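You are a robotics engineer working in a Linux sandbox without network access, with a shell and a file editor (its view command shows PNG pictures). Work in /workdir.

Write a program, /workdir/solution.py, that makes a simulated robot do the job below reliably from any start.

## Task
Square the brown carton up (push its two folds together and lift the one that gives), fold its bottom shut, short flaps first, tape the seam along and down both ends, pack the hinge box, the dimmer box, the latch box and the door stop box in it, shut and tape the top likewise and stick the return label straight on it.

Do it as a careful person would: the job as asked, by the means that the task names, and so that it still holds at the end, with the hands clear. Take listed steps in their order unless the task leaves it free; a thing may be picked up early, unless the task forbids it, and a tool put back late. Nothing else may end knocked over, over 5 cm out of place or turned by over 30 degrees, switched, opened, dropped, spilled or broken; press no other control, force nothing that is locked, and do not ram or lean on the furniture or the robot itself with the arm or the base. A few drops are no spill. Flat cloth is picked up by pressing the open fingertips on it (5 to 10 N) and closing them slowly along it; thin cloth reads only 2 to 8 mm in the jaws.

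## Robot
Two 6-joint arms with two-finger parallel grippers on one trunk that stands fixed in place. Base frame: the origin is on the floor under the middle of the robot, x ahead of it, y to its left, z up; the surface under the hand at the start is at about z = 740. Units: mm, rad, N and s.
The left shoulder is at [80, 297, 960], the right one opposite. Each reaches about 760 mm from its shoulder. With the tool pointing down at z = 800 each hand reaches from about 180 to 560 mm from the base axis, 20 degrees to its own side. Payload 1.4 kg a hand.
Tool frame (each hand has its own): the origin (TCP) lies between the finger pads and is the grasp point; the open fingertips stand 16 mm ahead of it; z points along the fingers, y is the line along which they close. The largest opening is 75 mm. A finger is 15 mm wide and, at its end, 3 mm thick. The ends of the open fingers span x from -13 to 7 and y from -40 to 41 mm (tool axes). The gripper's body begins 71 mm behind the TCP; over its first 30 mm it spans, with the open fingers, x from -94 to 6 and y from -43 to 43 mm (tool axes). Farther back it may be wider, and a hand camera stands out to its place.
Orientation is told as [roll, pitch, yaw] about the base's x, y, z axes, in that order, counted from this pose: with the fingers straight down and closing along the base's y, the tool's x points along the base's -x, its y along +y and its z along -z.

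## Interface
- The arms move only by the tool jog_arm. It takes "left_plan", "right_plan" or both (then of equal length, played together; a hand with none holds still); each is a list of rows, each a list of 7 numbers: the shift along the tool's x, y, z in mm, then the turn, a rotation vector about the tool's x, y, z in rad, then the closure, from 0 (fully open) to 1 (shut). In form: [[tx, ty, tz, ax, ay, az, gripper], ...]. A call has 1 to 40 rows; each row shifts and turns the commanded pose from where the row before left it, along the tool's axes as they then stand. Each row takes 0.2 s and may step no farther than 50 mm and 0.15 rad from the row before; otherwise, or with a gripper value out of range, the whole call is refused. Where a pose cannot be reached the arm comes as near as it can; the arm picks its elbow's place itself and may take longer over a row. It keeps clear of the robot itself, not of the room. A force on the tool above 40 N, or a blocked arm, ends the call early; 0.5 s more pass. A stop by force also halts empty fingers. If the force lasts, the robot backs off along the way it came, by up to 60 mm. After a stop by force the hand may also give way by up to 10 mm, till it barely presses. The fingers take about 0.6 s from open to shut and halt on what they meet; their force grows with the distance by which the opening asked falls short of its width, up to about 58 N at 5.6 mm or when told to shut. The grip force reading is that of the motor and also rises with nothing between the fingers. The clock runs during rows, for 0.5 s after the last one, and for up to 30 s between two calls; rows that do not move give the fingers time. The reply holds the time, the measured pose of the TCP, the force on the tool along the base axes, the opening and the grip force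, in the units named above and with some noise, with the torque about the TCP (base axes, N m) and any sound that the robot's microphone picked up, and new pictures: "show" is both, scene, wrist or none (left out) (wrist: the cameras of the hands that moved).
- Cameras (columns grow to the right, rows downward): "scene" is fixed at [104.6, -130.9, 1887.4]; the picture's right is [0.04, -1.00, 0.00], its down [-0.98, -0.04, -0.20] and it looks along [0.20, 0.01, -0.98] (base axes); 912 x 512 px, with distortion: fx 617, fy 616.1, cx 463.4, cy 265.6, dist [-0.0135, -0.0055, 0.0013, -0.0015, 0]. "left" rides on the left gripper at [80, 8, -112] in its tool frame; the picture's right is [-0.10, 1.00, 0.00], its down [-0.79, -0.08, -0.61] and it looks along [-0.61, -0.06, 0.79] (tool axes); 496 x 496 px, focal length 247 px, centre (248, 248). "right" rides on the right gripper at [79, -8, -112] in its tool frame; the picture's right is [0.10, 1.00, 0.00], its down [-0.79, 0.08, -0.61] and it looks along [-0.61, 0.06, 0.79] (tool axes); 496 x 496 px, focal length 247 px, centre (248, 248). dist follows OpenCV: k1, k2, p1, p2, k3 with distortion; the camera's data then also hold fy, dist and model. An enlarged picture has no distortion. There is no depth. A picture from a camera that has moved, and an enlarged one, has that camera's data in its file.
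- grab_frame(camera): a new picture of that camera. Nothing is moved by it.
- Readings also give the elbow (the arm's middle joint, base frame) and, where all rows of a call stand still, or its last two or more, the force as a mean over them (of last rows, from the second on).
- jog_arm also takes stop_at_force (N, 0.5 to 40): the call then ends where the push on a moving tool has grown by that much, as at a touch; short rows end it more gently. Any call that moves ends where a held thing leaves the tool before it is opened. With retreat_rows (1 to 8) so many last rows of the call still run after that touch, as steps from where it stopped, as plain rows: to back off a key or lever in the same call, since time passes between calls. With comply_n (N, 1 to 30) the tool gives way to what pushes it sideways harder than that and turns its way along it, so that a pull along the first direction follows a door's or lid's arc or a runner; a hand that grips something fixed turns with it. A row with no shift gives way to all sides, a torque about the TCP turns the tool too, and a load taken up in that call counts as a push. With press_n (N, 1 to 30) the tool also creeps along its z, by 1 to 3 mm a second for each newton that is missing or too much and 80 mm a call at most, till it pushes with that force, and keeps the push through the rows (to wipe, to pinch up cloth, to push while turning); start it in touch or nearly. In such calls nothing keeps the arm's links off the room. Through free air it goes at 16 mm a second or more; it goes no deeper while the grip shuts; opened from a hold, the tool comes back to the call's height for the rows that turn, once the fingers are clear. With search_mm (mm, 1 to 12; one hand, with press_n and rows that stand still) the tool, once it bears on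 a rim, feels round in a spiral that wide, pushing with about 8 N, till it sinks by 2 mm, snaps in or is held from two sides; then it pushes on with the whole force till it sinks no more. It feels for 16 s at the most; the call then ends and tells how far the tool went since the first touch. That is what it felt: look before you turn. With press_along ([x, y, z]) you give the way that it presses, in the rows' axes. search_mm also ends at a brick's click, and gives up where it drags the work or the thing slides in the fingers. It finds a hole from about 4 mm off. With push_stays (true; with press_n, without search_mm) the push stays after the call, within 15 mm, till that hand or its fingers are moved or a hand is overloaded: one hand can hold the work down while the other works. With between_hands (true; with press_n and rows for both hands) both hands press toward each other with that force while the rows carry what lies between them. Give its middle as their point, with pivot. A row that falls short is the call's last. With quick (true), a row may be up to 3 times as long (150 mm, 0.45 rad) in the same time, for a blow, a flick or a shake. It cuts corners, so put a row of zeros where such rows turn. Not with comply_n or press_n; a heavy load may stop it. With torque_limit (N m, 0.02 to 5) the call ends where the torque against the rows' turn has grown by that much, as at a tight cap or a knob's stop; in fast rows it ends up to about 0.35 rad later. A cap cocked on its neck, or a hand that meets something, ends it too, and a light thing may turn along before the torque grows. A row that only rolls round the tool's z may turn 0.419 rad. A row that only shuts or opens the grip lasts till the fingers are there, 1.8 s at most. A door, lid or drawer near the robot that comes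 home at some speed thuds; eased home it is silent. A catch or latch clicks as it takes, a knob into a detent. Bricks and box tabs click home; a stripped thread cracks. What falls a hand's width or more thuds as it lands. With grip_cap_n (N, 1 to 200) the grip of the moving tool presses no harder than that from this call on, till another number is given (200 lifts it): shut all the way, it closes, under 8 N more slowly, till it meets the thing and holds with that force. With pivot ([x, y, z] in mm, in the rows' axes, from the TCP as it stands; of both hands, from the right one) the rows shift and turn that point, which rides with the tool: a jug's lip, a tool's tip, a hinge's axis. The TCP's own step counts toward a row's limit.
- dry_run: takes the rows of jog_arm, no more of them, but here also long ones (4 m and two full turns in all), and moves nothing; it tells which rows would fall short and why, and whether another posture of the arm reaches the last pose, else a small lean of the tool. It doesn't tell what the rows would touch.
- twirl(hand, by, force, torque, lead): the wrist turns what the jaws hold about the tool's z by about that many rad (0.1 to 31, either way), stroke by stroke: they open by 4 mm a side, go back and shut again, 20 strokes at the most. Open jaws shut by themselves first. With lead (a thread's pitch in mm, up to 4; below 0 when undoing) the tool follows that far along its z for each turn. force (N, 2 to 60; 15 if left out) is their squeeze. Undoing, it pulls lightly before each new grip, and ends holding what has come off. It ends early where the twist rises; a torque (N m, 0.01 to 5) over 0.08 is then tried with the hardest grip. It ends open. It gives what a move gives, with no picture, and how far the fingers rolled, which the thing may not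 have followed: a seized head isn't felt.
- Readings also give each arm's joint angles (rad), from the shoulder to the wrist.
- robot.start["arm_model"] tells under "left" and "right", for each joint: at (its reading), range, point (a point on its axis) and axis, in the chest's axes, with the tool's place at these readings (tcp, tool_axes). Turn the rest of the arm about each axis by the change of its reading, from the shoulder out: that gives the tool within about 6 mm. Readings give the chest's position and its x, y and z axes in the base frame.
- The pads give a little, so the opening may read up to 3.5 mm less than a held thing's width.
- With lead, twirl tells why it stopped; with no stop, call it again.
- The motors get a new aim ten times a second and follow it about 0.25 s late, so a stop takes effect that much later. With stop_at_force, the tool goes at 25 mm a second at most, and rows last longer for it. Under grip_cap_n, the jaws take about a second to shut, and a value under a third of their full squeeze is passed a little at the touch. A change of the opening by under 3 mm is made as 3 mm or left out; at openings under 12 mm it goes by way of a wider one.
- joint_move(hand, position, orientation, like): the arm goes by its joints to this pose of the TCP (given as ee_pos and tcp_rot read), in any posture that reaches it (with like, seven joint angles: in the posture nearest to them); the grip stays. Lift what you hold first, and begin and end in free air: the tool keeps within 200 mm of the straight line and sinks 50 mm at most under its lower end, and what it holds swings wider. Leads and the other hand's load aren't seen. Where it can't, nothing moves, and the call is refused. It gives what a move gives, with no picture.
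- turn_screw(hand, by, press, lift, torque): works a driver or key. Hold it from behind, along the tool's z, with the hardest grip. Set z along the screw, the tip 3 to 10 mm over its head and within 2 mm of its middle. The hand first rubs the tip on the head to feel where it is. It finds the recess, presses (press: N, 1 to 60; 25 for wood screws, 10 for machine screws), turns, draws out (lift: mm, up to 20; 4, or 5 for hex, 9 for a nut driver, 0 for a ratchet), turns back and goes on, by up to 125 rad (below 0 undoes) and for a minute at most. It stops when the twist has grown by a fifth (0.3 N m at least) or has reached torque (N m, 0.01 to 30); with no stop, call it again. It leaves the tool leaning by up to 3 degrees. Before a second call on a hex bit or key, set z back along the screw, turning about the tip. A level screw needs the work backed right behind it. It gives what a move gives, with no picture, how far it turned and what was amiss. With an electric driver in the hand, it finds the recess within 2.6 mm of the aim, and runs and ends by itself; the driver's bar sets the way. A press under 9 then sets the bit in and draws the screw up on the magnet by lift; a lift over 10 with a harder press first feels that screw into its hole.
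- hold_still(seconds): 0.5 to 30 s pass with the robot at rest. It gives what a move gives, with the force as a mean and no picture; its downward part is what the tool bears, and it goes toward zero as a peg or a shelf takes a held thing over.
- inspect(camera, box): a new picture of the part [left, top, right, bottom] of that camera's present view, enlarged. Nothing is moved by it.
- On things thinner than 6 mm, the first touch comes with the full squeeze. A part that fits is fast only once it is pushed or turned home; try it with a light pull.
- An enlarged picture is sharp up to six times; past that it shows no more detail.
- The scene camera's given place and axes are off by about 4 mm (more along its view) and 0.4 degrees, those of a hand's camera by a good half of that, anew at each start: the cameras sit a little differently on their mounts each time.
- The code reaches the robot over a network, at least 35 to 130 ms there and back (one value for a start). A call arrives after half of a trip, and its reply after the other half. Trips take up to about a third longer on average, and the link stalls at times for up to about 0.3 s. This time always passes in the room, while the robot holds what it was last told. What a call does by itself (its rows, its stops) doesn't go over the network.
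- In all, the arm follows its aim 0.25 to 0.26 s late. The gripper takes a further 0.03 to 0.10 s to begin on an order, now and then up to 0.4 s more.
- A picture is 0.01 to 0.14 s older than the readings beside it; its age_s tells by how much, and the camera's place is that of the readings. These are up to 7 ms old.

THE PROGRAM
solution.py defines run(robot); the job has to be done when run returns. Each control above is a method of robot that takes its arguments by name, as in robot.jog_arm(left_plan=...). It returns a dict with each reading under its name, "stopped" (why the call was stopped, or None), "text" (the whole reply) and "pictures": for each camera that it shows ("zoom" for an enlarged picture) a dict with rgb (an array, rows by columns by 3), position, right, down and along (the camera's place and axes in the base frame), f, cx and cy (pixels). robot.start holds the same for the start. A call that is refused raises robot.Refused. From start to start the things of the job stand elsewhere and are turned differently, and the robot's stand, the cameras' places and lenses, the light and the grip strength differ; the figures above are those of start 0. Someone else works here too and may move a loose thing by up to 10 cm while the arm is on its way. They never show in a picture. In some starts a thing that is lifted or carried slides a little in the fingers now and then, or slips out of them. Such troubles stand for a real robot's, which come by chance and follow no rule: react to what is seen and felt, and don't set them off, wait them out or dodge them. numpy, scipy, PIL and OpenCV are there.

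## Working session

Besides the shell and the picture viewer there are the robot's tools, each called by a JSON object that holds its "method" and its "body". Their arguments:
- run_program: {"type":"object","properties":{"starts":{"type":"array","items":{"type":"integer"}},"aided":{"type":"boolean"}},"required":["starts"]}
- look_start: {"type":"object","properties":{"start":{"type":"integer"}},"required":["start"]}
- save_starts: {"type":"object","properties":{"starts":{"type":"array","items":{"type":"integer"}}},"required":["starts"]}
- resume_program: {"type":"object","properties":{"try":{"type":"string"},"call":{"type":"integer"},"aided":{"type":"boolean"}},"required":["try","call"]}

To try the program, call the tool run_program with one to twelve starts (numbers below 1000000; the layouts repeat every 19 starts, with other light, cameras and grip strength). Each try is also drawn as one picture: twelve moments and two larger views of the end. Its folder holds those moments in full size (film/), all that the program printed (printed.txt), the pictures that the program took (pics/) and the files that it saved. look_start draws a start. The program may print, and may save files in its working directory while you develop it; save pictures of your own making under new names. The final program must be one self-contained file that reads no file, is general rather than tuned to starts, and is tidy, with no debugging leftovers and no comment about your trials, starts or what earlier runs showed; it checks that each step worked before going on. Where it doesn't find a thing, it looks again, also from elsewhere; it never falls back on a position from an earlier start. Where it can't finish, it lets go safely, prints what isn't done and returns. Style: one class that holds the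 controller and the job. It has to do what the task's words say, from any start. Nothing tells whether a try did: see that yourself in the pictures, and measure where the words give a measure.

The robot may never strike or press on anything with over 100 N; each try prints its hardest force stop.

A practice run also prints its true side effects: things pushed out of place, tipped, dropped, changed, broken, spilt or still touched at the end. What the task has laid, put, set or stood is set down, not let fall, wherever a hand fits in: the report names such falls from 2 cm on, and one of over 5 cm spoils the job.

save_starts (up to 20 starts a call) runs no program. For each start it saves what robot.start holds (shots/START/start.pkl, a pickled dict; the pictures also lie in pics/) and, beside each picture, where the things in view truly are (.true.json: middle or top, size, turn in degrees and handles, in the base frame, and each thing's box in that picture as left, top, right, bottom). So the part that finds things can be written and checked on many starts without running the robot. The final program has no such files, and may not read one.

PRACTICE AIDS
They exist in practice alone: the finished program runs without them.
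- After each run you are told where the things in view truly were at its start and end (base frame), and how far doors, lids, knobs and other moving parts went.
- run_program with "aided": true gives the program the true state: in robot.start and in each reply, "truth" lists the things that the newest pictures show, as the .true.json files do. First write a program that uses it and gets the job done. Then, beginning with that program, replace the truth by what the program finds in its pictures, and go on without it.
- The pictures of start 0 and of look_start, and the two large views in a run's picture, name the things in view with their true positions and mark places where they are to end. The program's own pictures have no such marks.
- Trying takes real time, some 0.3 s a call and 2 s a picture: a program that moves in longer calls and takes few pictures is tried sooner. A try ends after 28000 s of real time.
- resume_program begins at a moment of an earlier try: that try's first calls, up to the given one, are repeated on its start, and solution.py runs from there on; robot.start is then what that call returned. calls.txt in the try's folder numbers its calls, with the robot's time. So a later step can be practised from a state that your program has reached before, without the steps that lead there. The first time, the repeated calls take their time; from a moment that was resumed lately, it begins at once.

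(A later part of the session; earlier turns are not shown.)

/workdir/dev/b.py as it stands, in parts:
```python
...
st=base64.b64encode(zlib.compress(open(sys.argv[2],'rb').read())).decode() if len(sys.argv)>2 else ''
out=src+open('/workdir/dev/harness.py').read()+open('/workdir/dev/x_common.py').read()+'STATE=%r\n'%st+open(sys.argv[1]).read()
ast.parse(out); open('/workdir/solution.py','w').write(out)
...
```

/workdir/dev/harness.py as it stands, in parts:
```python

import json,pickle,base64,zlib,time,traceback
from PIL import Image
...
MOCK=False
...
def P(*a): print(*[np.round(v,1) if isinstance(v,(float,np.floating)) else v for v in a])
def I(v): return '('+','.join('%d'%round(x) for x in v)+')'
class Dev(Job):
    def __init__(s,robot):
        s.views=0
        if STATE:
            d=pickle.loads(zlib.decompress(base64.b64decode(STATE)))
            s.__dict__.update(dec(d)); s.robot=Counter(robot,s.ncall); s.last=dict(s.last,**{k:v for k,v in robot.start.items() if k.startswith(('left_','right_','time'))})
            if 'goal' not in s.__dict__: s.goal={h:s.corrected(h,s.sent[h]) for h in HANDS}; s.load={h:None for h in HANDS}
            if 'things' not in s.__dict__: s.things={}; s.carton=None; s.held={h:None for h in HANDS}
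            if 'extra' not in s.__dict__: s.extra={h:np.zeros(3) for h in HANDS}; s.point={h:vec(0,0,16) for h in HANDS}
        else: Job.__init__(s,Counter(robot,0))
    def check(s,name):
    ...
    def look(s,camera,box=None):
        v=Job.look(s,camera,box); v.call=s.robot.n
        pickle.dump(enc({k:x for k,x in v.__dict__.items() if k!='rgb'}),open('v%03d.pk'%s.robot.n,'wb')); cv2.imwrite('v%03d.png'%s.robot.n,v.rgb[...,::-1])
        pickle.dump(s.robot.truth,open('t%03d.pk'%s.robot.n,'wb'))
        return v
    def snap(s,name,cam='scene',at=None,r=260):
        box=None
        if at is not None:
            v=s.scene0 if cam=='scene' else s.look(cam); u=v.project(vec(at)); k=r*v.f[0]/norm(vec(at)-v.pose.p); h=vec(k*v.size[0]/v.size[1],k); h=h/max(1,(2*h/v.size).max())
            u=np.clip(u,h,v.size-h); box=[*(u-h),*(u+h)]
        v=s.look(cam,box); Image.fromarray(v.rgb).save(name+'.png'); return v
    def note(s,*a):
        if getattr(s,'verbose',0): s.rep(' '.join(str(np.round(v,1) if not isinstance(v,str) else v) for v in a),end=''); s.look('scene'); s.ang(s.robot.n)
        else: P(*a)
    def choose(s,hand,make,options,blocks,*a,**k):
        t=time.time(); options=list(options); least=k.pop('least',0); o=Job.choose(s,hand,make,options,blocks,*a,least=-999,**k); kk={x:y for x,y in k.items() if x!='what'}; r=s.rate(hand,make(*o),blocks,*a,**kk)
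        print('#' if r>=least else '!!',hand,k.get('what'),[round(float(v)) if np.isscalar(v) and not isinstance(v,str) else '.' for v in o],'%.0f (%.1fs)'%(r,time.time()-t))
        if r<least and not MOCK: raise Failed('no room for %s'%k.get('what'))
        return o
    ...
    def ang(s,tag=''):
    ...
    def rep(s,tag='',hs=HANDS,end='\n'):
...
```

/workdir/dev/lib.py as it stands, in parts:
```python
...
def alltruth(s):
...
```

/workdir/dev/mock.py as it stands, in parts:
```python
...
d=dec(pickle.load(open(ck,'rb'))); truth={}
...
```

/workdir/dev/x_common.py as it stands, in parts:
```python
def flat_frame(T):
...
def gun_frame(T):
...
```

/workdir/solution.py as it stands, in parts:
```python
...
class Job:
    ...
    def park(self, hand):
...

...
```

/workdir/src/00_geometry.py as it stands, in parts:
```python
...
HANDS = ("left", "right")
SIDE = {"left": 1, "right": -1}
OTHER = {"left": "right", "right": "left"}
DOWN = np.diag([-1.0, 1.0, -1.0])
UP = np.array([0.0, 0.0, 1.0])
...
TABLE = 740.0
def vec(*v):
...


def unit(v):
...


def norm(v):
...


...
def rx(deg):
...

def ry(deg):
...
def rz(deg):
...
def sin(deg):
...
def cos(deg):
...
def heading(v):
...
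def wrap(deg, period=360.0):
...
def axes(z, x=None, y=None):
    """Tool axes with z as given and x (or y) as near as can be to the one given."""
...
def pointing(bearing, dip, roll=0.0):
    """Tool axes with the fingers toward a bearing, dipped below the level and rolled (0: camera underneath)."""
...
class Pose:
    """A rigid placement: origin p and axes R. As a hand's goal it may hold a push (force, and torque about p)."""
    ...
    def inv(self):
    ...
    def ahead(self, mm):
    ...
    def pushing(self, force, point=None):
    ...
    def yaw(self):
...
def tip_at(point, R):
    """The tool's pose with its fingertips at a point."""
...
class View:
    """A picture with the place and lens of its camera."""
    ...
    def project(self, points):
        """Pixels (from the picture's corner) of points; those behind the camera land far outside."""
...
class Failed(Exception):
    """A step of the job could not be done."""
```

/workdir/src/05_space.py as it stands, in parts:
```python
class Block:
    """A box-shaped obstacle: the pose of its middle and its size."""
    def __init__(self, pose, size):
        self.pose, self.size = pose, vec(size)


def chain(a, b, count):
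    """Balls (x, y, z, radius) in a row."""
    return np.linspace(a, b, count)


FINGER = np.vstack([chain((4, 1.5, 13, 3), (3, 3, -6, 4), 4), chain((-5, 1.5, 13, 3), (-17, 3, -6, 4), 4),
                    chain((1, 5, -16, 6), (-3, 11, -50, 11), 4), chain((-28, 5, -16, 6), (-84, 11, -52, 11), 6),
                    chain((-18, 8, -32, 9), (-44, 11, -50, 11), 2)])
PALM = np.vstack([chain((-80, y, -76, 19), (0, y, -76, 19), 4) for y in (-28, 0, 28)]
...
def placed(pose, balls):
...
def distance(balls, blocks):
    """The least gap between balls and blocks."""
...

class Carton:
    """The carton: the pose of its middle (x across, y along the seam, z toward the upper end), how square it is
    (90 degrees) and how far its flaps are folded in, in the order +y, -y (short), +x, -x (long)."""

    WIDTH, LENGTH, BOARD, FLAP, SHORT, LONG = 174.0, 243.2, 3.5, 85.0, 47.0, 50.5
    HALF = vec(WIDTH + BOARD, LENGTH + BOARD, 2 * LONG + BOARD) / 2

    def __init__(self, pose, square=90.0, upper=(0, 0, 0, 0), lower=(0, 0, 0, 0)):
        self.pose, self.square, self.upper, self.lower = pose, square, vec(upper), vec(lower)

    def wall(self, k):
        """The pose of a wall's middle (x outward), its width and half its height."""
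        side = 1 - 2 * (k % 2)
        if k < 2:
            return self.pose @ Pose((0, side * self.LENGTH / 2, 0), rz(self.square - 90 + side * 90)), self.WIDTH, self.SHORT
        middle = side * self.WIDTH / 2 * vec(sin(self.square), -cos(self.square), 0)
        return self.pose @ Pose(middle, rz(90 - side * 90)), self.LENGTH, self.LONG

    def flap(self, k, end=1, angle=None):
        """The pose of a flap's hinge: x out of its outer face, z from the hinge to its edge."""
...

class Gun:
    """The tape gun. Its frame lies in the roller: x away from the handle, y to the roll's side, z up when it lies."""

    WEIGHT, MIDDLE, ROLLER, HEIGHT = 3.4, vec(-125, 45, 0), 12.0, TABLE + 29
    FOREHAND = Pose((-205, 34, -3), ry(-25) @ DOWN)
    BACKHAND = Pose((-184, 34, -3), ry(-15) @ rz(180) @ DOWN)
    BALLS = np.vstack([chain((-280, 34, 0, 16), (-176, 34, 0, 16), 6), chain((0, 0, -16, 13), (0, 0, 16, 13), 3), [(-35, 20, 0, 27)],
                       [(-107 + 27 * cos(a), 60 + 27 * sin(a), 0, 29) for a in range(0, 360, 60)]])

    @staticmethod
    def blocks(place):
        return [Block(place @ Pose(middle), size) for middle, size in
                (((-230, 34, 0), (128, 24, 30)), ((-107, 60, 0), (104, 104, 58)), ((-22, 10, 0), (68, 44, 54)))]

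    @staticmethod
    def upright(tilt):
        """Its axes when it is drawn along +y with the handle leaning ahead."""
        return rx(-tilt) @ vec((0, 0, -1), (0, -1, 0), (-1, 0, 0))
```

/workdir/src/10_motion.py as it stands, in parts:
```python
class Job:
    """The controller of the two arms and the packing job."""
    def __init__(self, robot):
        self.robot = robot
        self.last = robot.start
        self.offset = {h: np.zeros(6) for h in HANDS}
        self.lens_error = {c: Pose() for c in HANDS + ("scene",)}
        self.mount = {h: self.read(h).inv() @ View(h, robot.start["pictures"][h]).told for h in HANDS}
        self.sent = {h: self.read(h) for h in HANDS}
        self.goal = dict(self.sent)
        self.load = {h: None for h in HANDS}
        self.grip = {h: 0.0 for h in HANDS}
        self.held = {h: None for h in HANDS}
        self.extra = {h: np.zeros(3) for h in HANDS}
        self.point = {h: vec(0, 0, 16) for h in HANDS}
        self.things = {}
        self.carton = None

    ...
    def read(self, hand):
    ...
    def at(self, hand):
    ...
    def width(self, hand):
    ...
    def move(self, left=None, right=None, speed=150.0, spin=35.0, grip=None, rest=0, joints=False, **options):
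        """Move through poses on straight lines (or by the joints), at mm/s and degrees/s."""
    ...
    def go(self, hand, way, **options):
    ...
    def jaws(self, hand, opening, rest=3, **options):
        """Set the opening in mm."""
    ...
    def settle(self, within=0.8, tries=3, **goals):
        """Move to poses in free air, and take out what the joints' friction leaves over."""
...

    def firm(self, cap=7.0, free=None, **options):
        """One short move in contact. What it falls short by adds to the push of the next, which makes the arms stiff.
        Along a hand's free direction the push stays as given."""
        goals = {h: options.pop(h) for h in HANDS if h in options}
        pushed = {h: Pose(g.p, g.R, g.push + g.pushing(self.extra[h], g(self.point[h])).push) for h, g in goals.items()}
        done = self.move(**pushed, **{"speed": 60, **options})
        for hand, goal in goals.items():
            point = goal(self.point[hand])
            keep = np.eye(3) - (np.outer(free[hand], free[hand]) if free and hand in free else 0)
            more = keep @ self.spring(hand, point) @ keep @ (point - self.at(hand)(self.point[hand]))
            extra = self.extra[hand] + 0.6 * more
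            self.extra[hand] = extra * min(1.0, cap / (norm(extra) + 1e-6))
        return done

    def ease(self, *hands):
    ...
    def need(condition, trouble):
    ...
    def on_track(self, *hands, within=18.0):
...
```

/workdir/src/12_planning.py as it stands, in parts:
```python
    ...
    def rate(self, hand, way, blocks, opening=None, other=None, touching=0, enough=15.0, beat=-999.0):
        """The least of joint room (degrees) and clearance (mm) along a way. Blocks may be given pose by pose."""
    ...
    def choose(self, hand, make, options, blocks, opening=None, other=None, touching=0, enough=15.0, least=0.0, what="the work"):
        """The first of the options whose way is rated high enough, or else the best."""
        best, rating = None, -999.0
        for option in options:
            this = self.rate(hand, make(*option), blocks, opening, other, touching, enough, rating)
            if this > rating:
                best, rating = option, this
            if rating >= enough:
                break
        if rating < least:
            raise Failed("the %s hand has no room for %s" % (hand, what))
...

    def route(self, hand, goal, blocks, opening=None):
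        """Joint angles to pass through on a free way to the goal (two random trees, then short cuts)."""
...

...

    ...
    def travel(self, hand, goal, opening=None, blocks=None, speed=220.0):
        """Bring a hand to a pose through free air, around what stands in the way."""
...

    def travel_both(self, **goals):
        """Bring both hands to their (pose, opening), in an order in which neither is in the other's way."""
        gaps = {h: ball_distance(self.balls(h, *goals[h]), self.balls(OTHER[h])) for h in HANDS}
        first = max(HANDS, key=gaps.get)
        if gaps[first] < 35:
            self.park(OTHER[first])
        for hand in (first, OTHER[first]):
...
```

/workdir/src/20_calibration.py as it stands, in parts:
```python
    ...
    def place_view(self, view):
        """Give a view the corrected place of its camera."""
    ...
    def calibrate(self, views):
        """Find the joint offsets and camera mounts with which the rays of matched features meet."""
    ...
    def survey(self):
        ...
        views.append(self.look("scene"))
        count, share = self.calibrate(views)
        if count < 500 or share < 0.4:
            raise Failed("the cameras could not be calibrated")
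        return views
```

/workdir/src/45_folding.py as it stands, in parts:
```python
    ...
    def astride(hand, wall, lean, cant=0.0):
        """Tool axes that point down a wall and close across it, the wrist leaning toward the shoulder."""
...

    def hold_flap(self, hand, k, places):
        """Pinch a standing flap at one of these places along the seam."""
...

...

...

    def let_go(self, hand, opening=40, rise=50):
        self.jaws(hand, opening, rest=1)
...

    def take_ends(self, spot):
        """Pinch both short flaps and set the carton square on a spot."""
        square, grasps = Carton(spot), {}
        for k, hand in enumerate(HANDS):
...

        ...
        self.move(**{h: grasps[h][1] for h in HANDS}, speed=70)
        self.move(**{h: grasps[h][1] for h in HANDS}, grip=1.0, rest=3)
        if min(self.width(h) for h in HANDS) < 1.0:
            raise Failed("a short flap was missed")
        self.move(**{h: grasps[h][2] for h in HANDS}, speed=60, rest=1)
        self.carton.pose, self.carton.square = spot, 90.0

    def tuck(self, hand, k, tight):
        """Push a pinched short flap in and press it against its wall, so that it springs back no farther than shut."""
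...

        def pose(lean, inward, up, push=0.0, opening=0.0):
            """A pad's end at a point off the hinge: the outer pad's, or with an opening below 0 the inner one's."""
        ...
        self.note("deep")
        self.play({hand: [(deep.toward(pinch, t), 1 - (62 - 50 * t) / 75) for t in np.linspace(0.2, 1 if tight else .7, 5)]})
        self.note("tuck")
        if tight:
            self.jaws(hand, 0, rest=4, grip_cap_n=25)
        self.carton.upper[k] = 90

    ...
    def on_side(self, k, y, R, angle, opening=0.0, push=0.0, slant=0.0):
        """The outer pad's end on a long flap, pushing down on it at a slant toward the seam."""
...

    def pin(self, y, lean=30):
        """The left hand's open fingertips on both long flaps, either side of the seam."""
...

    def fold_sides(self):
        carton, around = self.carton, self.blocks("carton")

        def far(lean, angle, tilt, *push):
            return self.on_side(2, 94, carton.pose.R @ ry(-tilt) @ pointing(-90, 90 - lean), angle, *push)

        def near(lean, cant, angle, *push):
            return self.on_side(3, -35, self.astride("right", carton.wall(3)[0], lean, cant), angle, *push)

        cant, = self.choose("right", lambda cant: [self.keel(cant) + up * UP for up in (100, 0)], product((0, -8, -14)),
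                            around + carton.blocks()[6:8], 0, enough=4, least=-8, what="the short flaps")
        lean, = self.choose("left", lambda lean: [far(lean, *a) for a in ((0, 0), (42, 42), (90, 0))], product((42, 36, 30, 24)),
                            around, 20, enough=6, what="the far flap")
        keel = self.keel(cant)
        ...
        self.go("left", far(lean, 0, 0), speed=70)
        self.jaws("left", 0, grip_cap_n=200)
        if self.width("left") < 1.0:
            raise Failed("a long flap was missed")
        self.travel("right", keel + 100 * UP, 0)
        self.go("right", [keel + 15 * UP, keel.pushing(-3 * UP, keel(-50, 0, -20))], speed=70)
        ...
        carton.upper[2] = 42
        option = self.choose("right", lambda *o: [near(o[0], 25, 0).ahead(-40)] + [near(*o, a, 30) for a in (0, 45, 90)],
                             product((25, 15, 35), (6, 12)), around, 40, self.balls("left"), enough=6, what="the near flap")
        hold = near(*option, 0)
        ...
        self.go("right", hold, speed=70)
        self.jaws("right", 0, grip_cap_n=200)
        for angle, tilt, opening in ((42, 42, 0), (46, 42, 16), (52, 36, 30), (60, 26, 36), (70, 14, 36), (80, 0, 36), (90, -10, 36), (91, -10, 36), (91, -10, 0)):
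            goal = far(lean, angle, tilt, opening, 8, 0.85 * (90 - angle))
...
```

```bash
cd /workdir && cp -r src /tmp/src_v1 && python3 - <<'EOF'
t=open('src/05_space.py').read()
a=t.index('class Carton:'); b=t.index('    def wall(self, k):')
t=t[:a]+'''def spot_at(x, y, yaw):
    """A place on the table."""
    return Pose((x, y, TABLE), rz(yaw))


class Carton:
    """The carton on a spot of the table, standing with its middle at some height or (without one) lying with its upper
    end toward the robot. It is square at 90 degrees. Its own axes: x across, y along the seam, z toward the upper end.
    Walls and flaps are counted +y, -y (short), +x, -x (long); a flap's angle tells how far it is folded in."""

    WIDTH, LENGTH, BOARD, FLAP, SHORT, LONG = 174.0, 243.2, 3.5, 85.0, 47.0, 50.5
    HALF = vec(WIDTH + BOARD, LENGTH + BOARD, 2 * LONG + BOARD) / 2
    ON_FLAPS, ON_BOTTOM = LONG + FLAP, HALF[2]

    def __init__(self, spot, height=None, square=90.0, upper=(0, 0, 0, 0), lower=(0, 0, 0, 0)):
        self.spot, self.height, self.square, self.upper, self.lower = spot, height, square, vec(upper), vec(lower)
        if height is None:
            self.pose = spot @ Pose(vec(0, -self.WIDTH * cos(square), self.BOARD + self.WIDTH * sin(square)) / 2, ry(-90))
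        else:
            self.pose = spot + height * UP

    def moved(self, spot, square=None):
        return Carton(spot, self.height, square or self.square, self.upper, self.lower)

'''+t[b:]
t=t.replace('''        self.pose, self.size = pose, vec(size)
''','''        self.pose, self.size = pose, vec(size)

    def corners(self):
        return self.pose(vec(list(product((-0.5, 0.5), repeat=3))) * self.size)

    def balls(self, radius=8.0, step=22.0):
        """Balls that fill it."""
        radius = min(radius, self.size.min() / 2)
        grid = product(*[np.linspace(radius - s / 2, s / 2 - radius, int(np.ceil((s - 2 * radius) / step)) + 1) for s in self.size])
        return placed(self.pose, vec([(*point, radius) for point in grid]))
''')
t=t.replace('''class Gun:''','''BOXES = {"hinge box": (95, 52, 28), "dimmer box": (100, 54, 38), "latch box": (90, 45, 32), "door stop box": (85, 50, 34)}


class Gun:''')
open('src/05_space.py','w').write(t)
EOF
python3 - <<'EOF'
exec(open('/workdir/dev/lib.py').read())
for s in (0,3,7,11,15):
    T=alltruth(s); print([T[n]['size'] for n in BOXES],T['brown carton']['size'],T.get('back wall',{}).get('size'),T['left wall']['now'])
EOF
```

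```text
[[95.0, 52.0, 28.0], [100.0, 54.0, 38.0], [90.0, 45.0, 32.0], [85.0, 50.0, 34.0]] [240.0, 101.0, 4.0] None 2.0
[[95.0, 52.0, 28.0], [100.0, 54.0, 38.0], [90.0, 45.0, 32.0], [85.0, 50.0, 34.0]] [240.0, 101.0, 4.0] None 2.0
[[95.0, 52.0, 28.0], [100.0, 54.0, 38.0], [90.0, 45.0, 32.0], [85.0, 50.0, 34.0]] [240.0, 101.0, 4.0] None 2.0
[[95.0, 52.0, 28.0], [100.0, 54.0, 38.0], [90.0, 45.0, 32.0], [85.0, 50.0, 34.0]] [240.0, 101.0, 4.0] None 2.0
[[95.0, 52.0, 28.0], [100.0, 54.0, 38.0], [90.0, 45.0, 32.0], [85.0, 50.0, 34.0]] [240.0, 101.0, 4.0] None 2.0
```

```bash
cd /workdir && cat > src/28_layout.py <<'EOF'

    # ---- where the work is done

    def on_table(self, point):
        return cv2.pointPolygonTest(self.table, (float(point[0]), float(point[1])), True)

    @staticmethod
    def best(options, rating, enough):
        """The first option that is rated high enough, or else the best, with its rating."""
        found, top = None, -999.0
        for option in options:
            this = rating(option, top)
            if this > top:
                found, top = option, this
            if top >= enough:
                break
        return found, top

    @staticmethod
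    def spots_round(x, y, yaw, xs, ys, yaws=(0,)):
        return [spot_at(x + dx, y + dy, yaw + turn) for dx, dy, turn in sorted(product(xs, ys, yaws), key=lambda d: norm(vec(d) * (1, 1, 3)))]

    def standing_room(self, spot, blocks):
        """How well the standing carton keeps clear of blocks, and stays on the table."""
        foot = Block(spot + 20 * UP, np.r_[2 * Carton.HALF[:2], 16])
        return min(distance(foot.balls(), blocks), 45 + min(self.on_table(corner) for corner in foot.corners()))

    def plan_spots(self):
        """Spots for folding the flaps, for taping and for packing, as the arms need them and the room allows."""
        fixed = self.blocks("table", "carton", "gun", *BOXES)

        def taping(spot, beat):
            rating = self.standing_room(spot, fixed + self.things["gun"])
            for height in (Carton.ON_FLAPS, Carton.ON_BOTTOM):
                if rating > beat:
                    rating = min(rating, self.plan_stroke(spot + height * UP, Gun.BACKHAND, fixed)[-1])
            return rating

        def standing(spot, _):
            return self.standing_room(spot, fixed)

        self.tape_spot = self.best(self.spots_round(455, -20, 57, range(-45, 61, 15), range(-40, 121, 20), (-6, 0, 6, 12)), taping, 14)[0]
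        self.fold_spot = self.best(self.spots_round(425, 5, 22, range(-40, 81, 10), (0, 15)), standing, 22)[0]
        self.pack_spot = self.best(self.spots_round(405, 85, 12, range(-40, 81, 10), (0, 15)), standing, 22)[0]
        self.zone = [Block(spot + 95 * UP, np.r_[2 * Carton.HALF[:2], 190])
                     for spot in (self.tape_spot, self.tape_spot.toward(self.fold_spot, 0.5), self.fold_spot, self.pack_spot)]
EOF
cat > src/30_squaring.py <<'EOF'

    # ---- squaring up

    @staticmethod
    def fold_at(hand, square):
        """Where a hand's fold lies, from the carton's spot."""
        return vec(0, 116, -1.6) if hand == "left" else vec(0, -118 - 166 * cos(square), 166 * sin(square) - 1.2)

    def on_fold(self, hand, spot, square, along, pitch, lean, shift=(0, 0, 0), force=(0, 0, 0)):
        """The corner of the shut fingertips on a fold."""
        side = SIDE[hand]
        if hand == "left":
            lean += np.interp(square, (50, 100), (0, 50 - lean))
        R = spot.R @ rx(-side * lean) @ ry(-pitch) @ DOWN
        self.point[hand] = vec(7, -3 * side, 16)
        point = spot(self.fold_at(hand, square) + (along, 0, 0) + shift)
        return Pose(point - R @ self.point[hand], R).pushing(spot.R @ vec(force), point)

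    def opening_spots(self):
        """Where the carton is opened (out from under the trunk) and where it slides to as its right fold rises."""
        spot = self.carton.spot
        begin = spot + (max(0.0, 352 + 120 * abs(sin(spot.yaw())) - spot.p[0]), 0, 0)
        slides = np.linspace(max(0.0, begin.p[1] - 40), 0, 8)
        around = self.blocks("table", "carton", *BOXES)
        return begin, self.best((begin @ Pose((0, -slide, 0)) for slide in slides),
                                lambda end, _: distance(Block(end + 20 * UP, (272, 247, 16)).balls(), around), 30)[0]

    def square_up(self, attempt=0):
        """Push the two folds together, lift the right one and bend the carton past square, so that it stays open."""
        spot, (begin, end) = self.carton.spot, self.opening_spots()
        blocks, lift = self.blocks("table", "carton"), (0, 1.5, -1.5, 3)[attempt % 4]

        def slid(square):
            return begin.toward(end, np.clip((cos(25) - cos(square)) / cos(25), 0, 1))

        def way(hand, *style):
            out = (0, 9 * SIDE[hand], 0)
            ready = self.on_fold(hand, spot, 2, *style, out)
            return [ready + 70 * UP, ready] + [self.on_fold(hand, slid(a), a, *style) for a in (2, 50, 100, 117 - 17 * SIDE[hand])]

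        def styles(along):
            found = {}
            for hand, pitches, leans in (("left", (25, 10, 40, 0, -15), (28, 18)), ("right", (35, 22, 48, 8), (20, 12, 30))):
                found[hand] = self.best(product([along], pitches, leans), lambda o, beat: self.rate(hand, way(hand, *o), blocks, 0, beat=beat), 7)
            return found

        style = self.best(map(styles, (0, -20, 20, -38, 38)), lambda found, _: min(found[h][1] for h in HANDS), 7)[0]
        self.note("styles", str(style))
        self.need(min(style[h][1] for h in HANDS) > -3, "there is no room at the carton's folds")
        style = {h: style[h][0] for h in HANDS}
        self.travel_both(**{h: (way(h, *style[h])[0], 0) for h in HANDS})
        self.need(self.find_carton() < 5, "the carton was moved")
        spot = self.carton.spot
        trim = self.settle(**{h: way(h, *style[h])[1] + lift * UP * (h == "right") for h in HANDS})

        def squeeze(place, square, force, shift=0.0):
            toward = unit(self.fold_at("left", square) - self.fold_at("right", square))
            return {"left": self.on_fold("left", place, square, *style["left"], force=(0, -force * toward[1], -0.7)),
                    "right": self.on_fold("right", place, square, *style["right"], (0, 0, shift), force * toward)}

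        def span():
            return norm(self.at("left")(self.point["left"]) - self.at("right")(self.point["right"]))

        for place, square, force in ((spot, 2, 0), (spot, 2, 8), (begin, 2, 8), (begin, 10, 8), (begin, 10, 16), (begin, 13, 19)):
            self.move(**{h: goal + trim[h] for h, goal in squeeze(place, square, force, lift).items()}, speed=35, rest=2)
            self.note("press", square, force, span())
            self.need(span() > 375, "a finger slipped off its fold")
        for square in (18, 24, 31, 38, 46, 55, 64, 73, 82, 91, 100):
            arm = 240 * 170 * sin(square) / norm(self.fold_at("left", square) - self.fold_at("right", square))
            self.firm(**squeeze(slid(square), square, min(16.0, 520 / arm)), cap=4, free={"right": spot.R[:, 1]} if square < 35 else None)
            self.note("open", square, span())
            self.on_track("left", "right", within=30)
        self.ease()

        def press(square, moment, out=0.0):
            down = min(6.0, max(0.0, moment - 84) / (170 * sin(square - 90) + 34)) if square > 90 else 0
            return self.on_fold("right", end, square, *style["right"], (0, 0, 2 + out), (0, 0.2 * down + 0.5 * (moment > 0), -down))

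        self.go("right", press(103, 400))
        away = self.aim("left").ahead(0)
        self.go("left", [away + end.R @ vec(0, 14, 8), away + end.R @ vec(0, 40, 70), away + end.R @ vec(0, 150, 150)])
        for square in (110, 118, 126, 133, 137):
            self.firm(right=press(square, 400 + 12 * (square - 110)), cap=2.5, rest=2 * (square > 135))
            self.note("bend", square)
        self.ease()
        self.go("right", [press(a, 6 * (a - 80)) for a in range(130, 89, -8)] + [press(85, 0, 12), press(85, 0, 45)], speed=60)
        self.carton = self.carton.moved(end, 78)
EOF
cat > src/40_turning.py <<'EOF'

    # ---- turning the carton

    def stand_up(self, spot, height):
        """Take the lying carton by the near flap of its roof and rock it over its far edge onto its far end."""
        carton = self.carton
        foot = vec(-Carton.HALF[0], 0, -height)
        reach = vec(Carton.WIDTH * (sin(carton.square) - 0.5), 0, Carton.LONG + 68) - foot
        poise = np.degrees(np.arctan2(reach[2], reach[0]))
        start = Pose(carton.flap(2)(0, 0, 68), carton.spot.R)
        end = spot @ Pose((foot[0], -Carton.WIDTH / 2 * cos(carton.square), 0))

        def pose(turn, roll, dip, steep, tilt):
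            rise = ry(tilt - 90) @ reach
            place = start.toward(end @ Pose((max(rise[0], 0), 0, 0)), np.clip((tilt - 15) / (poise - 15), 0, 1))
            R = place.R @ ry(np.clip(tilt + 8, dip, steep)) @ pointing(turn, 0, roll)
            return Pose(np.r_[place.p[:2], TABLE + rise[2] if tilt else start.p[2]], R).ahead(-7)

        def way(*option):
            return [pose(*option, 0).ahead(-45)] + [pose(*option, t) for t in (0, 25, 42, poise, 75, 90)]

        hand, loose = "right", max(poise + 6, 58)
        options = [(turn, roll, dip, steep) for dip, steep, turn, roll in product((24, 30, 36), (60, 52), (0, 15, -15, 30), (90, -90))]
        option = self.choose(hand, way, options, self.blocks("carton"), 34, enough=8, what="standing the carton up")
        self.travel(hand, way(*option)[0], 40)
        self.go(hand, pose(*option, 0), speed=60, rest=1)
        self.pinch(hand)
        self.go(hand, [pose(*option, t) for t in np.linspace(5, loose, 12)], speed=80)
        self.note("poised")
        self.go(hand, [pose(*option, t) for t in np.linspace(loose, 80, 4)], speed=70, grip=1 - 15 / 75)
        self.go(hand, [pose(*option, t) for t in (85, 90)], speed=50, grip=1 - 24 / 75, rest=2)
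        self.go(hand, [pose(*option, 90), pose(*option, 90).ahead(-25) + 25 * UP], speed=60, grip=0.4)
        self.carton = Carton(spot, height, carton.square, carton.upper, carton.lower)

    def clamp_ends(self, poses, point):
        """Take the shut carton between two fingertips on its end walls. Returns the hands' goals for a pose of that axle."""
        def goal(hand, cant, lean, axle, gap=0.0, force=0.0, weight=0.0):
            side = SIDE[hand]
            R = axle.R @ rx(-side * cant) @ ry(-lean) @ DOWN
            self.point[hand] = vec(0, side * 37.5, 16)
            touch = axle(0, side * (Carton.HALF[1] + gap), 0)
            return Pose(touch - R @ self.point[hand], R).pushing(axle.R @ vec(0, -side * force, weight / 2), touch)

        first, style = self.carton.pose @ Pose(point), {}
        for hand in HANDS:
            style[hand] = self.choose(hand, lambda *o: [goal(hand, *o, first + 45 * UP, 15)] + [goal(hand, *o, p) for p in [first] + poses],
                                      product((42, 52), (25, 10, 40, 0, -15)), self.blocks("carton"), 75, enough=8, what="the carton's ends")
        self.travel_both(**{h: (goal(h, *style[h], first + 45 * UP, 15), 75) for h in HANDS})

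        def both(*place):
            return {h: goal(h, *style[h], *place) for h in HANDS}

        self.settle(within=1.5, **both(first, 10))
        for force in (0, 4, 9):
            self.firm(**both(first, -1, force), free={"left": first.R[:, 1]}, cap=4)
            self.note("clamp", force)
        self.on_track("left", "right")
        return first, both

    def topple(self, spot):
        """Lift the carton by its near upper corners, so that it swings over, and lay it on its far wall."""
        point = vec(-62, 0, 27)
        reach = point - (Carton.HALF[0], 0, -Carton.ON_FLAPS)
        foot = spot @ Pose((-Carton.ON_FLAPS, 0, 0))
        arc = [foot @ Pose(ry(tilt) @ reach) for tilt in (50, 58, 66, 74, 81, 87, 90)]
        first, both = self.clamp_ends([arc[0] + 10 * UP, arc[-1]], point)
        high = Pose(np.r_[first.p[:2], arc[0].p[2] + 10], first.R)
        carry = [high.toward(arc[0] + 10 * UP, t) for t in np.linspace(0, 1, 7)[1:]]
        for axle in [first.toward(high, t) for t in (0.2, 0.45, 0.7, 1)] + carry + arc:
            self.firm(**both(axle, -1, 9, np.interp(axle.p[2], (arc[0].p[2] - 5, high.p[2]), (1.3, 2.5))), free={"left": axle.R[:, 1]}, cap=4)
            self.note("topple", axle.p[2])
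            self.on_track("left", "right", within=25)
        self.ease()
        self.move(**{h: [both(arc[-1], 18)[h], both(arc[-1] + 50 * UP, 18)[h]] for h in HANDS}, speed=60)
        self.carton = Carton(spot, None, 90, self.carton.lower[[0, 1, 3, 2]], self.carton.upper[[0, 1, 3, 2]])
EOF
python3 - <<'EOF'
t=open('/workdir/src/45_folding.py').read()
a=t.index('    def hold_flap'); b=t.index('    def let_go')
t=t[:a]+'''    def pinch(self, *hands):
        self.move(**{h: self.aim(h) for h in hands}, grip=1.0, rest=3, grip_cap_n=200)
        self.need(min(self.width(h) for h in hands) > 1.0, "a flap was missed")

'''+t[b:]
t=t.replace("square, grasps = Carton(spot), {}","square, grasps = self.carton.moved(spot, 90), {}")
t=t.replace('''        self.move(**{h: grasps[h][1] for h in HANDS}, grip=1.0, rest=3)
        if min(self.width(h) for h in HANDS) < 1.0:
            raise Failed("a short flap was missed")
''','''        self.pinch(*HANDS)
''').replace("        self.carton.pose, self.carton.square = spot, 90.0\n","        self.carton, self.point = square, {h: vec(0, 0, 16) for h in HANDS}\n")
t=t.replace("def tuck(self, hand, k, tight):","def tuck(self, hand, k):").replace("1 if tight else .7","0.7").replace('''        if tight:
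            self.jaws(hand, 0, rest=4, grip_cap_n=25)
        self.carton.upper[k] = 90''','''        self.carton.upper[k] = 78''')
a=t.index('    def pin(self'); b=t.index('    def fold_sides')
t=t[:a]+t[b:]
t=t.replace("def fold_sides(self):\n        carton, around = self.carton, self.blocks(\"carton\")","def fold_sides(self, spot):\n        \"\"\"Fold the long flaps over the short ones, turning the carton onto a spot on the way. The left hand stays on them.\"\"\"\n        carton, around = self.carton, self.blocks(\"carton\")")
t=t.replace("return self.on_side(2, 94, carton.pose.R @","return self.on_side(2, 94, self.carton.pose.R @").replace('self.astride("right", carton.wall(3)[0], lean, cant)','self.astride("right", self.carton.wall(3)[0], lean, cant)')
t=t.replace('''        cant, = self.choose("right", lambda cant''','''        def turned(pose, t=1.0):
            turn = carton.spot.toward(spot, t) @ carton.spot.inv()
            return Pose(turn(pose.p), turn.R @ pose.R, np.r_[turn.R @ pose.push[:3], turn.R @ pose.push[3:]])

        cant, = self.choose("right", lambda cant''')
t=t.replace("lambda lean: [far(lean, *a) for a in ((0, 0), (42, 42), (90, 0))], product((42, 36, 30, 24)),\n                            around","lambda lean: [far(lean, 0, 0), far(lean, 42, 42), turned(far(lean, 42, 42)), turned(far(lean, 90, -10))],\n                            product((42, 36, 30, 24)), around")
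t=t.replace('''        self.jaws("left", 0, grip_cap_n=200)
        if self.width("left") < 1.0:
            raise Failed("a long flap was missed")
''','''        self.pinch("left")
''')
t=t.replace("[near(o[0], 25, 0).ahead(-40)] + [near(*o, a, 30) for a in (0, 45, 90)],\n                             product((25, 15, 35), (6, 12)), around, 40, self.balls(\"left\"), enough=6","[near(o[0], 25, 0).ahead(-40), near(*o, 0)] + [turned(near(*o, a)) for a in (0, 90)],\n                             product((25, 15, 35, 45), (6, 12, 18)), around, 40, enough=6")
t=t.replace('''        self.jaws("right", 0, grip_cap_n=200)
        for angle, tilt''','''        self.pinch("right")
        self.move(**{h: [turned(self.aim(h), t) for t in np.linspace(0.125, 1, 8)] for h in HANDS}, speed=50, spin=15, rest=1)
        self.carton, hold = carton.moved(spot), turned(hold)
        self.note("turned")
        carton = self.carton
        for angle, tilt''')
open('/workdir/src/45_folding.py','w').write(t)

t=open('/workdir/src/12_planning.py').read()
a=t.index("        best, rating = None, -999.0"); b=t.index("    def route")
t=t[:a]+'''        option, rating = self.best(options, lambda o, beat: self.rate(hand, make(*o), blocks, opening, other, touching, enough, beat), enough)
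        self.need(rating >= least, "the %s hand has no room for %s" % (hand, what))
        return option

'''+t[b:]
t=t.replace("            self.park(OTHER[first])","            self.watch(OTHER[first], self.carton.pose.p)").replace("\n\n\n    def travel_both","\n\n    def travel_both")
t+='''
    def watch(self, hand, point):
        """Take a hand out of the way, also of the scene camera, with its own camera turned to a point."""
        side, eye = SIDE[hand], self.scene.pose.p
        sight = [Block(Pose(point + t * (eye - point), axes(eye - point, x=(1, 0, 0))), (330 * (1 - t), 330 * (1 - t), 150)) for t in (0.1, 0.25, 0.4, 0.55)]
        blocks, other = self.blocks(), self.balls(OTHER[hand])

        def pose(height, azimuth, radius, roll):
            wrist = vec(60, 300 * side, height) + rz(side * azimuth) @ vec(radius, 0, 0)
            aim = unit(point - wrist)
            return Pose(wrist, pointing(heading(aim), -np.degrees(np.arcsin(aim[2])), side * roll)) @ Pose((44, 0, 166))

        def rating(goal, beat):
            if self.rate(hand, [goal], blocks, 75, other, enough=40, beat=5) <= 5 or distance(self.balls(hand, goal, 75), blocks) < 30:
                return -900.0
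            return distance(self.balls(hand, goal, 75), sight)

        goal, _ = self.best((pose(*o) for o in product((1170, 1110), (5, 25, -15, 50), (250, 320, 200), (0, 45, -45))), rating, 0)
        if norm(goal.p - self.aim(hand).p) > 25:
            self.travel(hand, goal, 75)
'''
open('/workdir/src/12_planning.py','w').write(t)
EOF
cat > src/50_taping.py <<'EOF'

    # ---- the tape gun

    def take_gun(self, grasp):
        """Grip the lying gun's handle and lift it."""
        for _ in range(3):
            self.travel("right", self.gun @ grasp + 70 * UP, 55)
            if self.find_gun() < 12:
                break
        goal = self.gun @ grasp
        self.go("right", goal + 45 * UP, speed=80)
        self.settle(right=goal)
        self.jaws("right", 0, grip_cap_n=200)
        self.need(15 < self.width("right") < 26, "the tape gun's handle was missed")
        self.hold = self.gun.inv() @ self.at("right")
        self.hold.p[1] = grasp.p[1]
        self.load["right"], self.held["right"] = (Gun.WEIGHT, self.hold.inv()(Gun.MIDDLE)), placed(self.hold.inv(), Gun.BALLS)
        self.things.pop("gun", None)
        self.need(self.go("right", goal + 70 * UP, speed=80), "the tape gun slipped out")

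    def lay_gun(self, place):
        goal = place @ self.hold
        self.travel("right", goal + 80 * UP)
        self.go("right", goal + 10 * UP, speed=70)
        goal += self.settle(within=2, right=goal + 8 * UP)["right"] * (1, 1, 0)
        self.go("right", goal, speed=40, rest=1)
        self.load["right"] = self.held["right"] = None
        self.go("right", goal, rest=2)
        self.let_go("right", 55, 70)
        self.gun, self.things["gun"] = place, Gun.blocks(place)

    def gun_rest(self):
        """A place where the gun lies turned so that the hand can grip it both ways round."""
        blocks = self.blocks("table", "gun") + self.zone

        def rating(place, beat):
            worst = min(self.on_table(place(-107, 60, 0)) - 30, self.on_table(place.p), distance(placed(place, Gun.BALLS), blocks) - 6)
            way = [place @ grasp + up * UP for grasp in (Gun.BACKHAND, Gun.FOREHAND) for up in (0, 75)] if worst > beat else []
            return min(worst, self.rate("right", way, blocks, 55, beat=beat))

        places = [spot_at(x, y, yaw) @ Pose((107, -60, Gun.HEIGHT - TABLE)) for x, y, yaw in
                  sorted(product(range(220, 640, 20), range(-620, -150, 20), range(-110, 131, 10)), key=lambda o: np.hypot(o[0] - 350, o[1] + 300))]
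        place, room = self.best(places, rating, 14)
        self.note("rest", place.p, place.yaw(), room)
        self.need(room > 0, "there is no room to turn the tape gun")
        return place

    def plan_stroke(self, carton, hold, blocks):
        """The gun's tilt down the last wall, the left hand's pose that steadies the carton meanwhile, and their rating."""
        kept, self.held["right"] = self.held["right"], placed(hold.inv(), Gun.BALLS)
        found = []
        for tilt in (46, 58, 70):
            way = [carton @ Pose((0, y, z), Gun.upright(t)) @ hold for y, z, t in ((-150, 10, 5), (-135, 70, 5), (142, 70, tilt), (142, 12, tilt))]
            other = np.vstack([self.balls("right", pose, 20) for pose in way[2:]])
            poses = (tip_at(carton(66, y, Carton.HALF[2] + 3), pointing(bearing, dip, roll))
                     for dip, roll, y, bearing in product((48, 36, 26), (0, -45, -90), (20, 70, -30), (-85, -100, -70)))
            steady, rating = self.best(poses, lambda p, beat: self.rate("left", [p], blocks, 0, other, beat=beat), 15)
            found.append((tilt, steady, min(rating, self.rate("right", way, blocks, 20))))
            if found[-1][2] >= 15:
                break
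        self.held["right"] = kept
        return max(found, key=lambda plan: plan[2])

    def tape(self):
        """Draw the gun up the right end, along the seam and down the left end, while the left hand holds the carton."""
        carton = self.carton.pose
        holder = [self.aim("left").ahead(0), 18.0]
        last_tilt, steady, _ = self.plan_stroke(carton, self.hold, self.blocks("carton"))
        wall, top = Carton.HALF[1] + Gun.ROLLER - 4, Carton.HALF[2] + Gun.ROLLER

        def roll(y, z, tilt, ahead=0.0, up=0.0, free=None):
            gun, force = carton @ Pose((0, y, z), Gun.upright(tilt)), carton.R @ vec(0, ahead, up)
            hold = holder[0].pushing(-holder[1] * UP - force * (0.4, 0.4, 0), holder[0](0, 0, 16))
            self.need(self.firm(right=(gun @ self.hold).pushing(force, gun.p), left=hold, cap=6,
                                free={"left": UP, **({"right": carton.R[:, free]} if free else {})}), "the tape gun was stopped")
            self.note("roll", y, z, carton.inv()(self.at("right")(self.point["right"])))
            self.on_track("right", within=26)
            return carton.inv()(self.at("right")(self.point["right"]))

        self.travel("right", carton @ Pose((0, -wall - 24, 20), Gun.upright(5)) @ self.hold)
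        self.find_held_gun()
        carton = self.carton.pose
        self.point["right"] = self.hold.inv().p
        for gap, force in ((18, 0), (9, 0), (5, 0), (1, 2), (0, 5), (0, 7)):
            roll(-wall - gap, 6, 5, force, 0, force and 1)
        for z, force in ((15, 6), (24, 6), (33, 6), (41, 6), (47, 6), (53, 4), (58, 2), (64, 1)):
            roll(-wall, z, 5, force, 1, 1)
        for _ in range(4):
            if roll(3 - wall, top + 6, 5, 0, 1, 1)[2] > top + 2:
                break
        roll(13 - wall, top + 5, 10)
        for y, force in ((-114, 0), (-113, 3), (-112, 7), (-98, 7), (-80, 7), (-60, 7), (-40, 7), (-20, 7), (0, 7)):
            roll(y, top, 15, 0.1 * force, -force, 2)
        self.ease("left")
        self.go("left", [holder[0], holder[0] + 35 * UP], speed=60)
        self.travel("left", steady + 30 * UP, 0)
        self.go("left", steady, speed=60)
        holder[:] = steady, 16.0
        for y in (0, 20, 40, 60, 80, 97, 108, 113):
            roll(y, top, np.interp(y, (0, 97), (20, last_tilt)), 0.7, -7, 2)
        roll(114, top + 2, last_tilt)
        for y, z in ((wall + 3, top + 3), (wall + 9, top - 8), (wall + 8, 42), (wall + 5, 40)):
            roll(y, z, last_tilt)
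        for z, force in ((40, 2), (40, 6), (32, 6), (24, 6), (15, 6), (8, 6)):
            roll(wall, z, last_tilt, -force, -0.1 * force, 1)
        roll(wall + 6, 8, 30, -3, 0, 1)  # the blade comes onto the tape
        roll(wall + 20, 25, 40)
        self.ease()
        self.move(left=[steady, steady + 35 * UP], right=carton @ Pose((0, wall + 20, 90), Gun.upright(40)) @ self.hold, speed=80)
        self.point["right"] = vec(0, 0, 16)
EOF
cat > src/60_packing.py <<'EOF'

    # ---- the boxes

    def grasps(self, name, tilts, leans=(0,), shifts=(0, 12, -12, 22, -22)):
        """Poses of the tool across a box, in the box's axes."""
        height = self.things[name][0].size[2]
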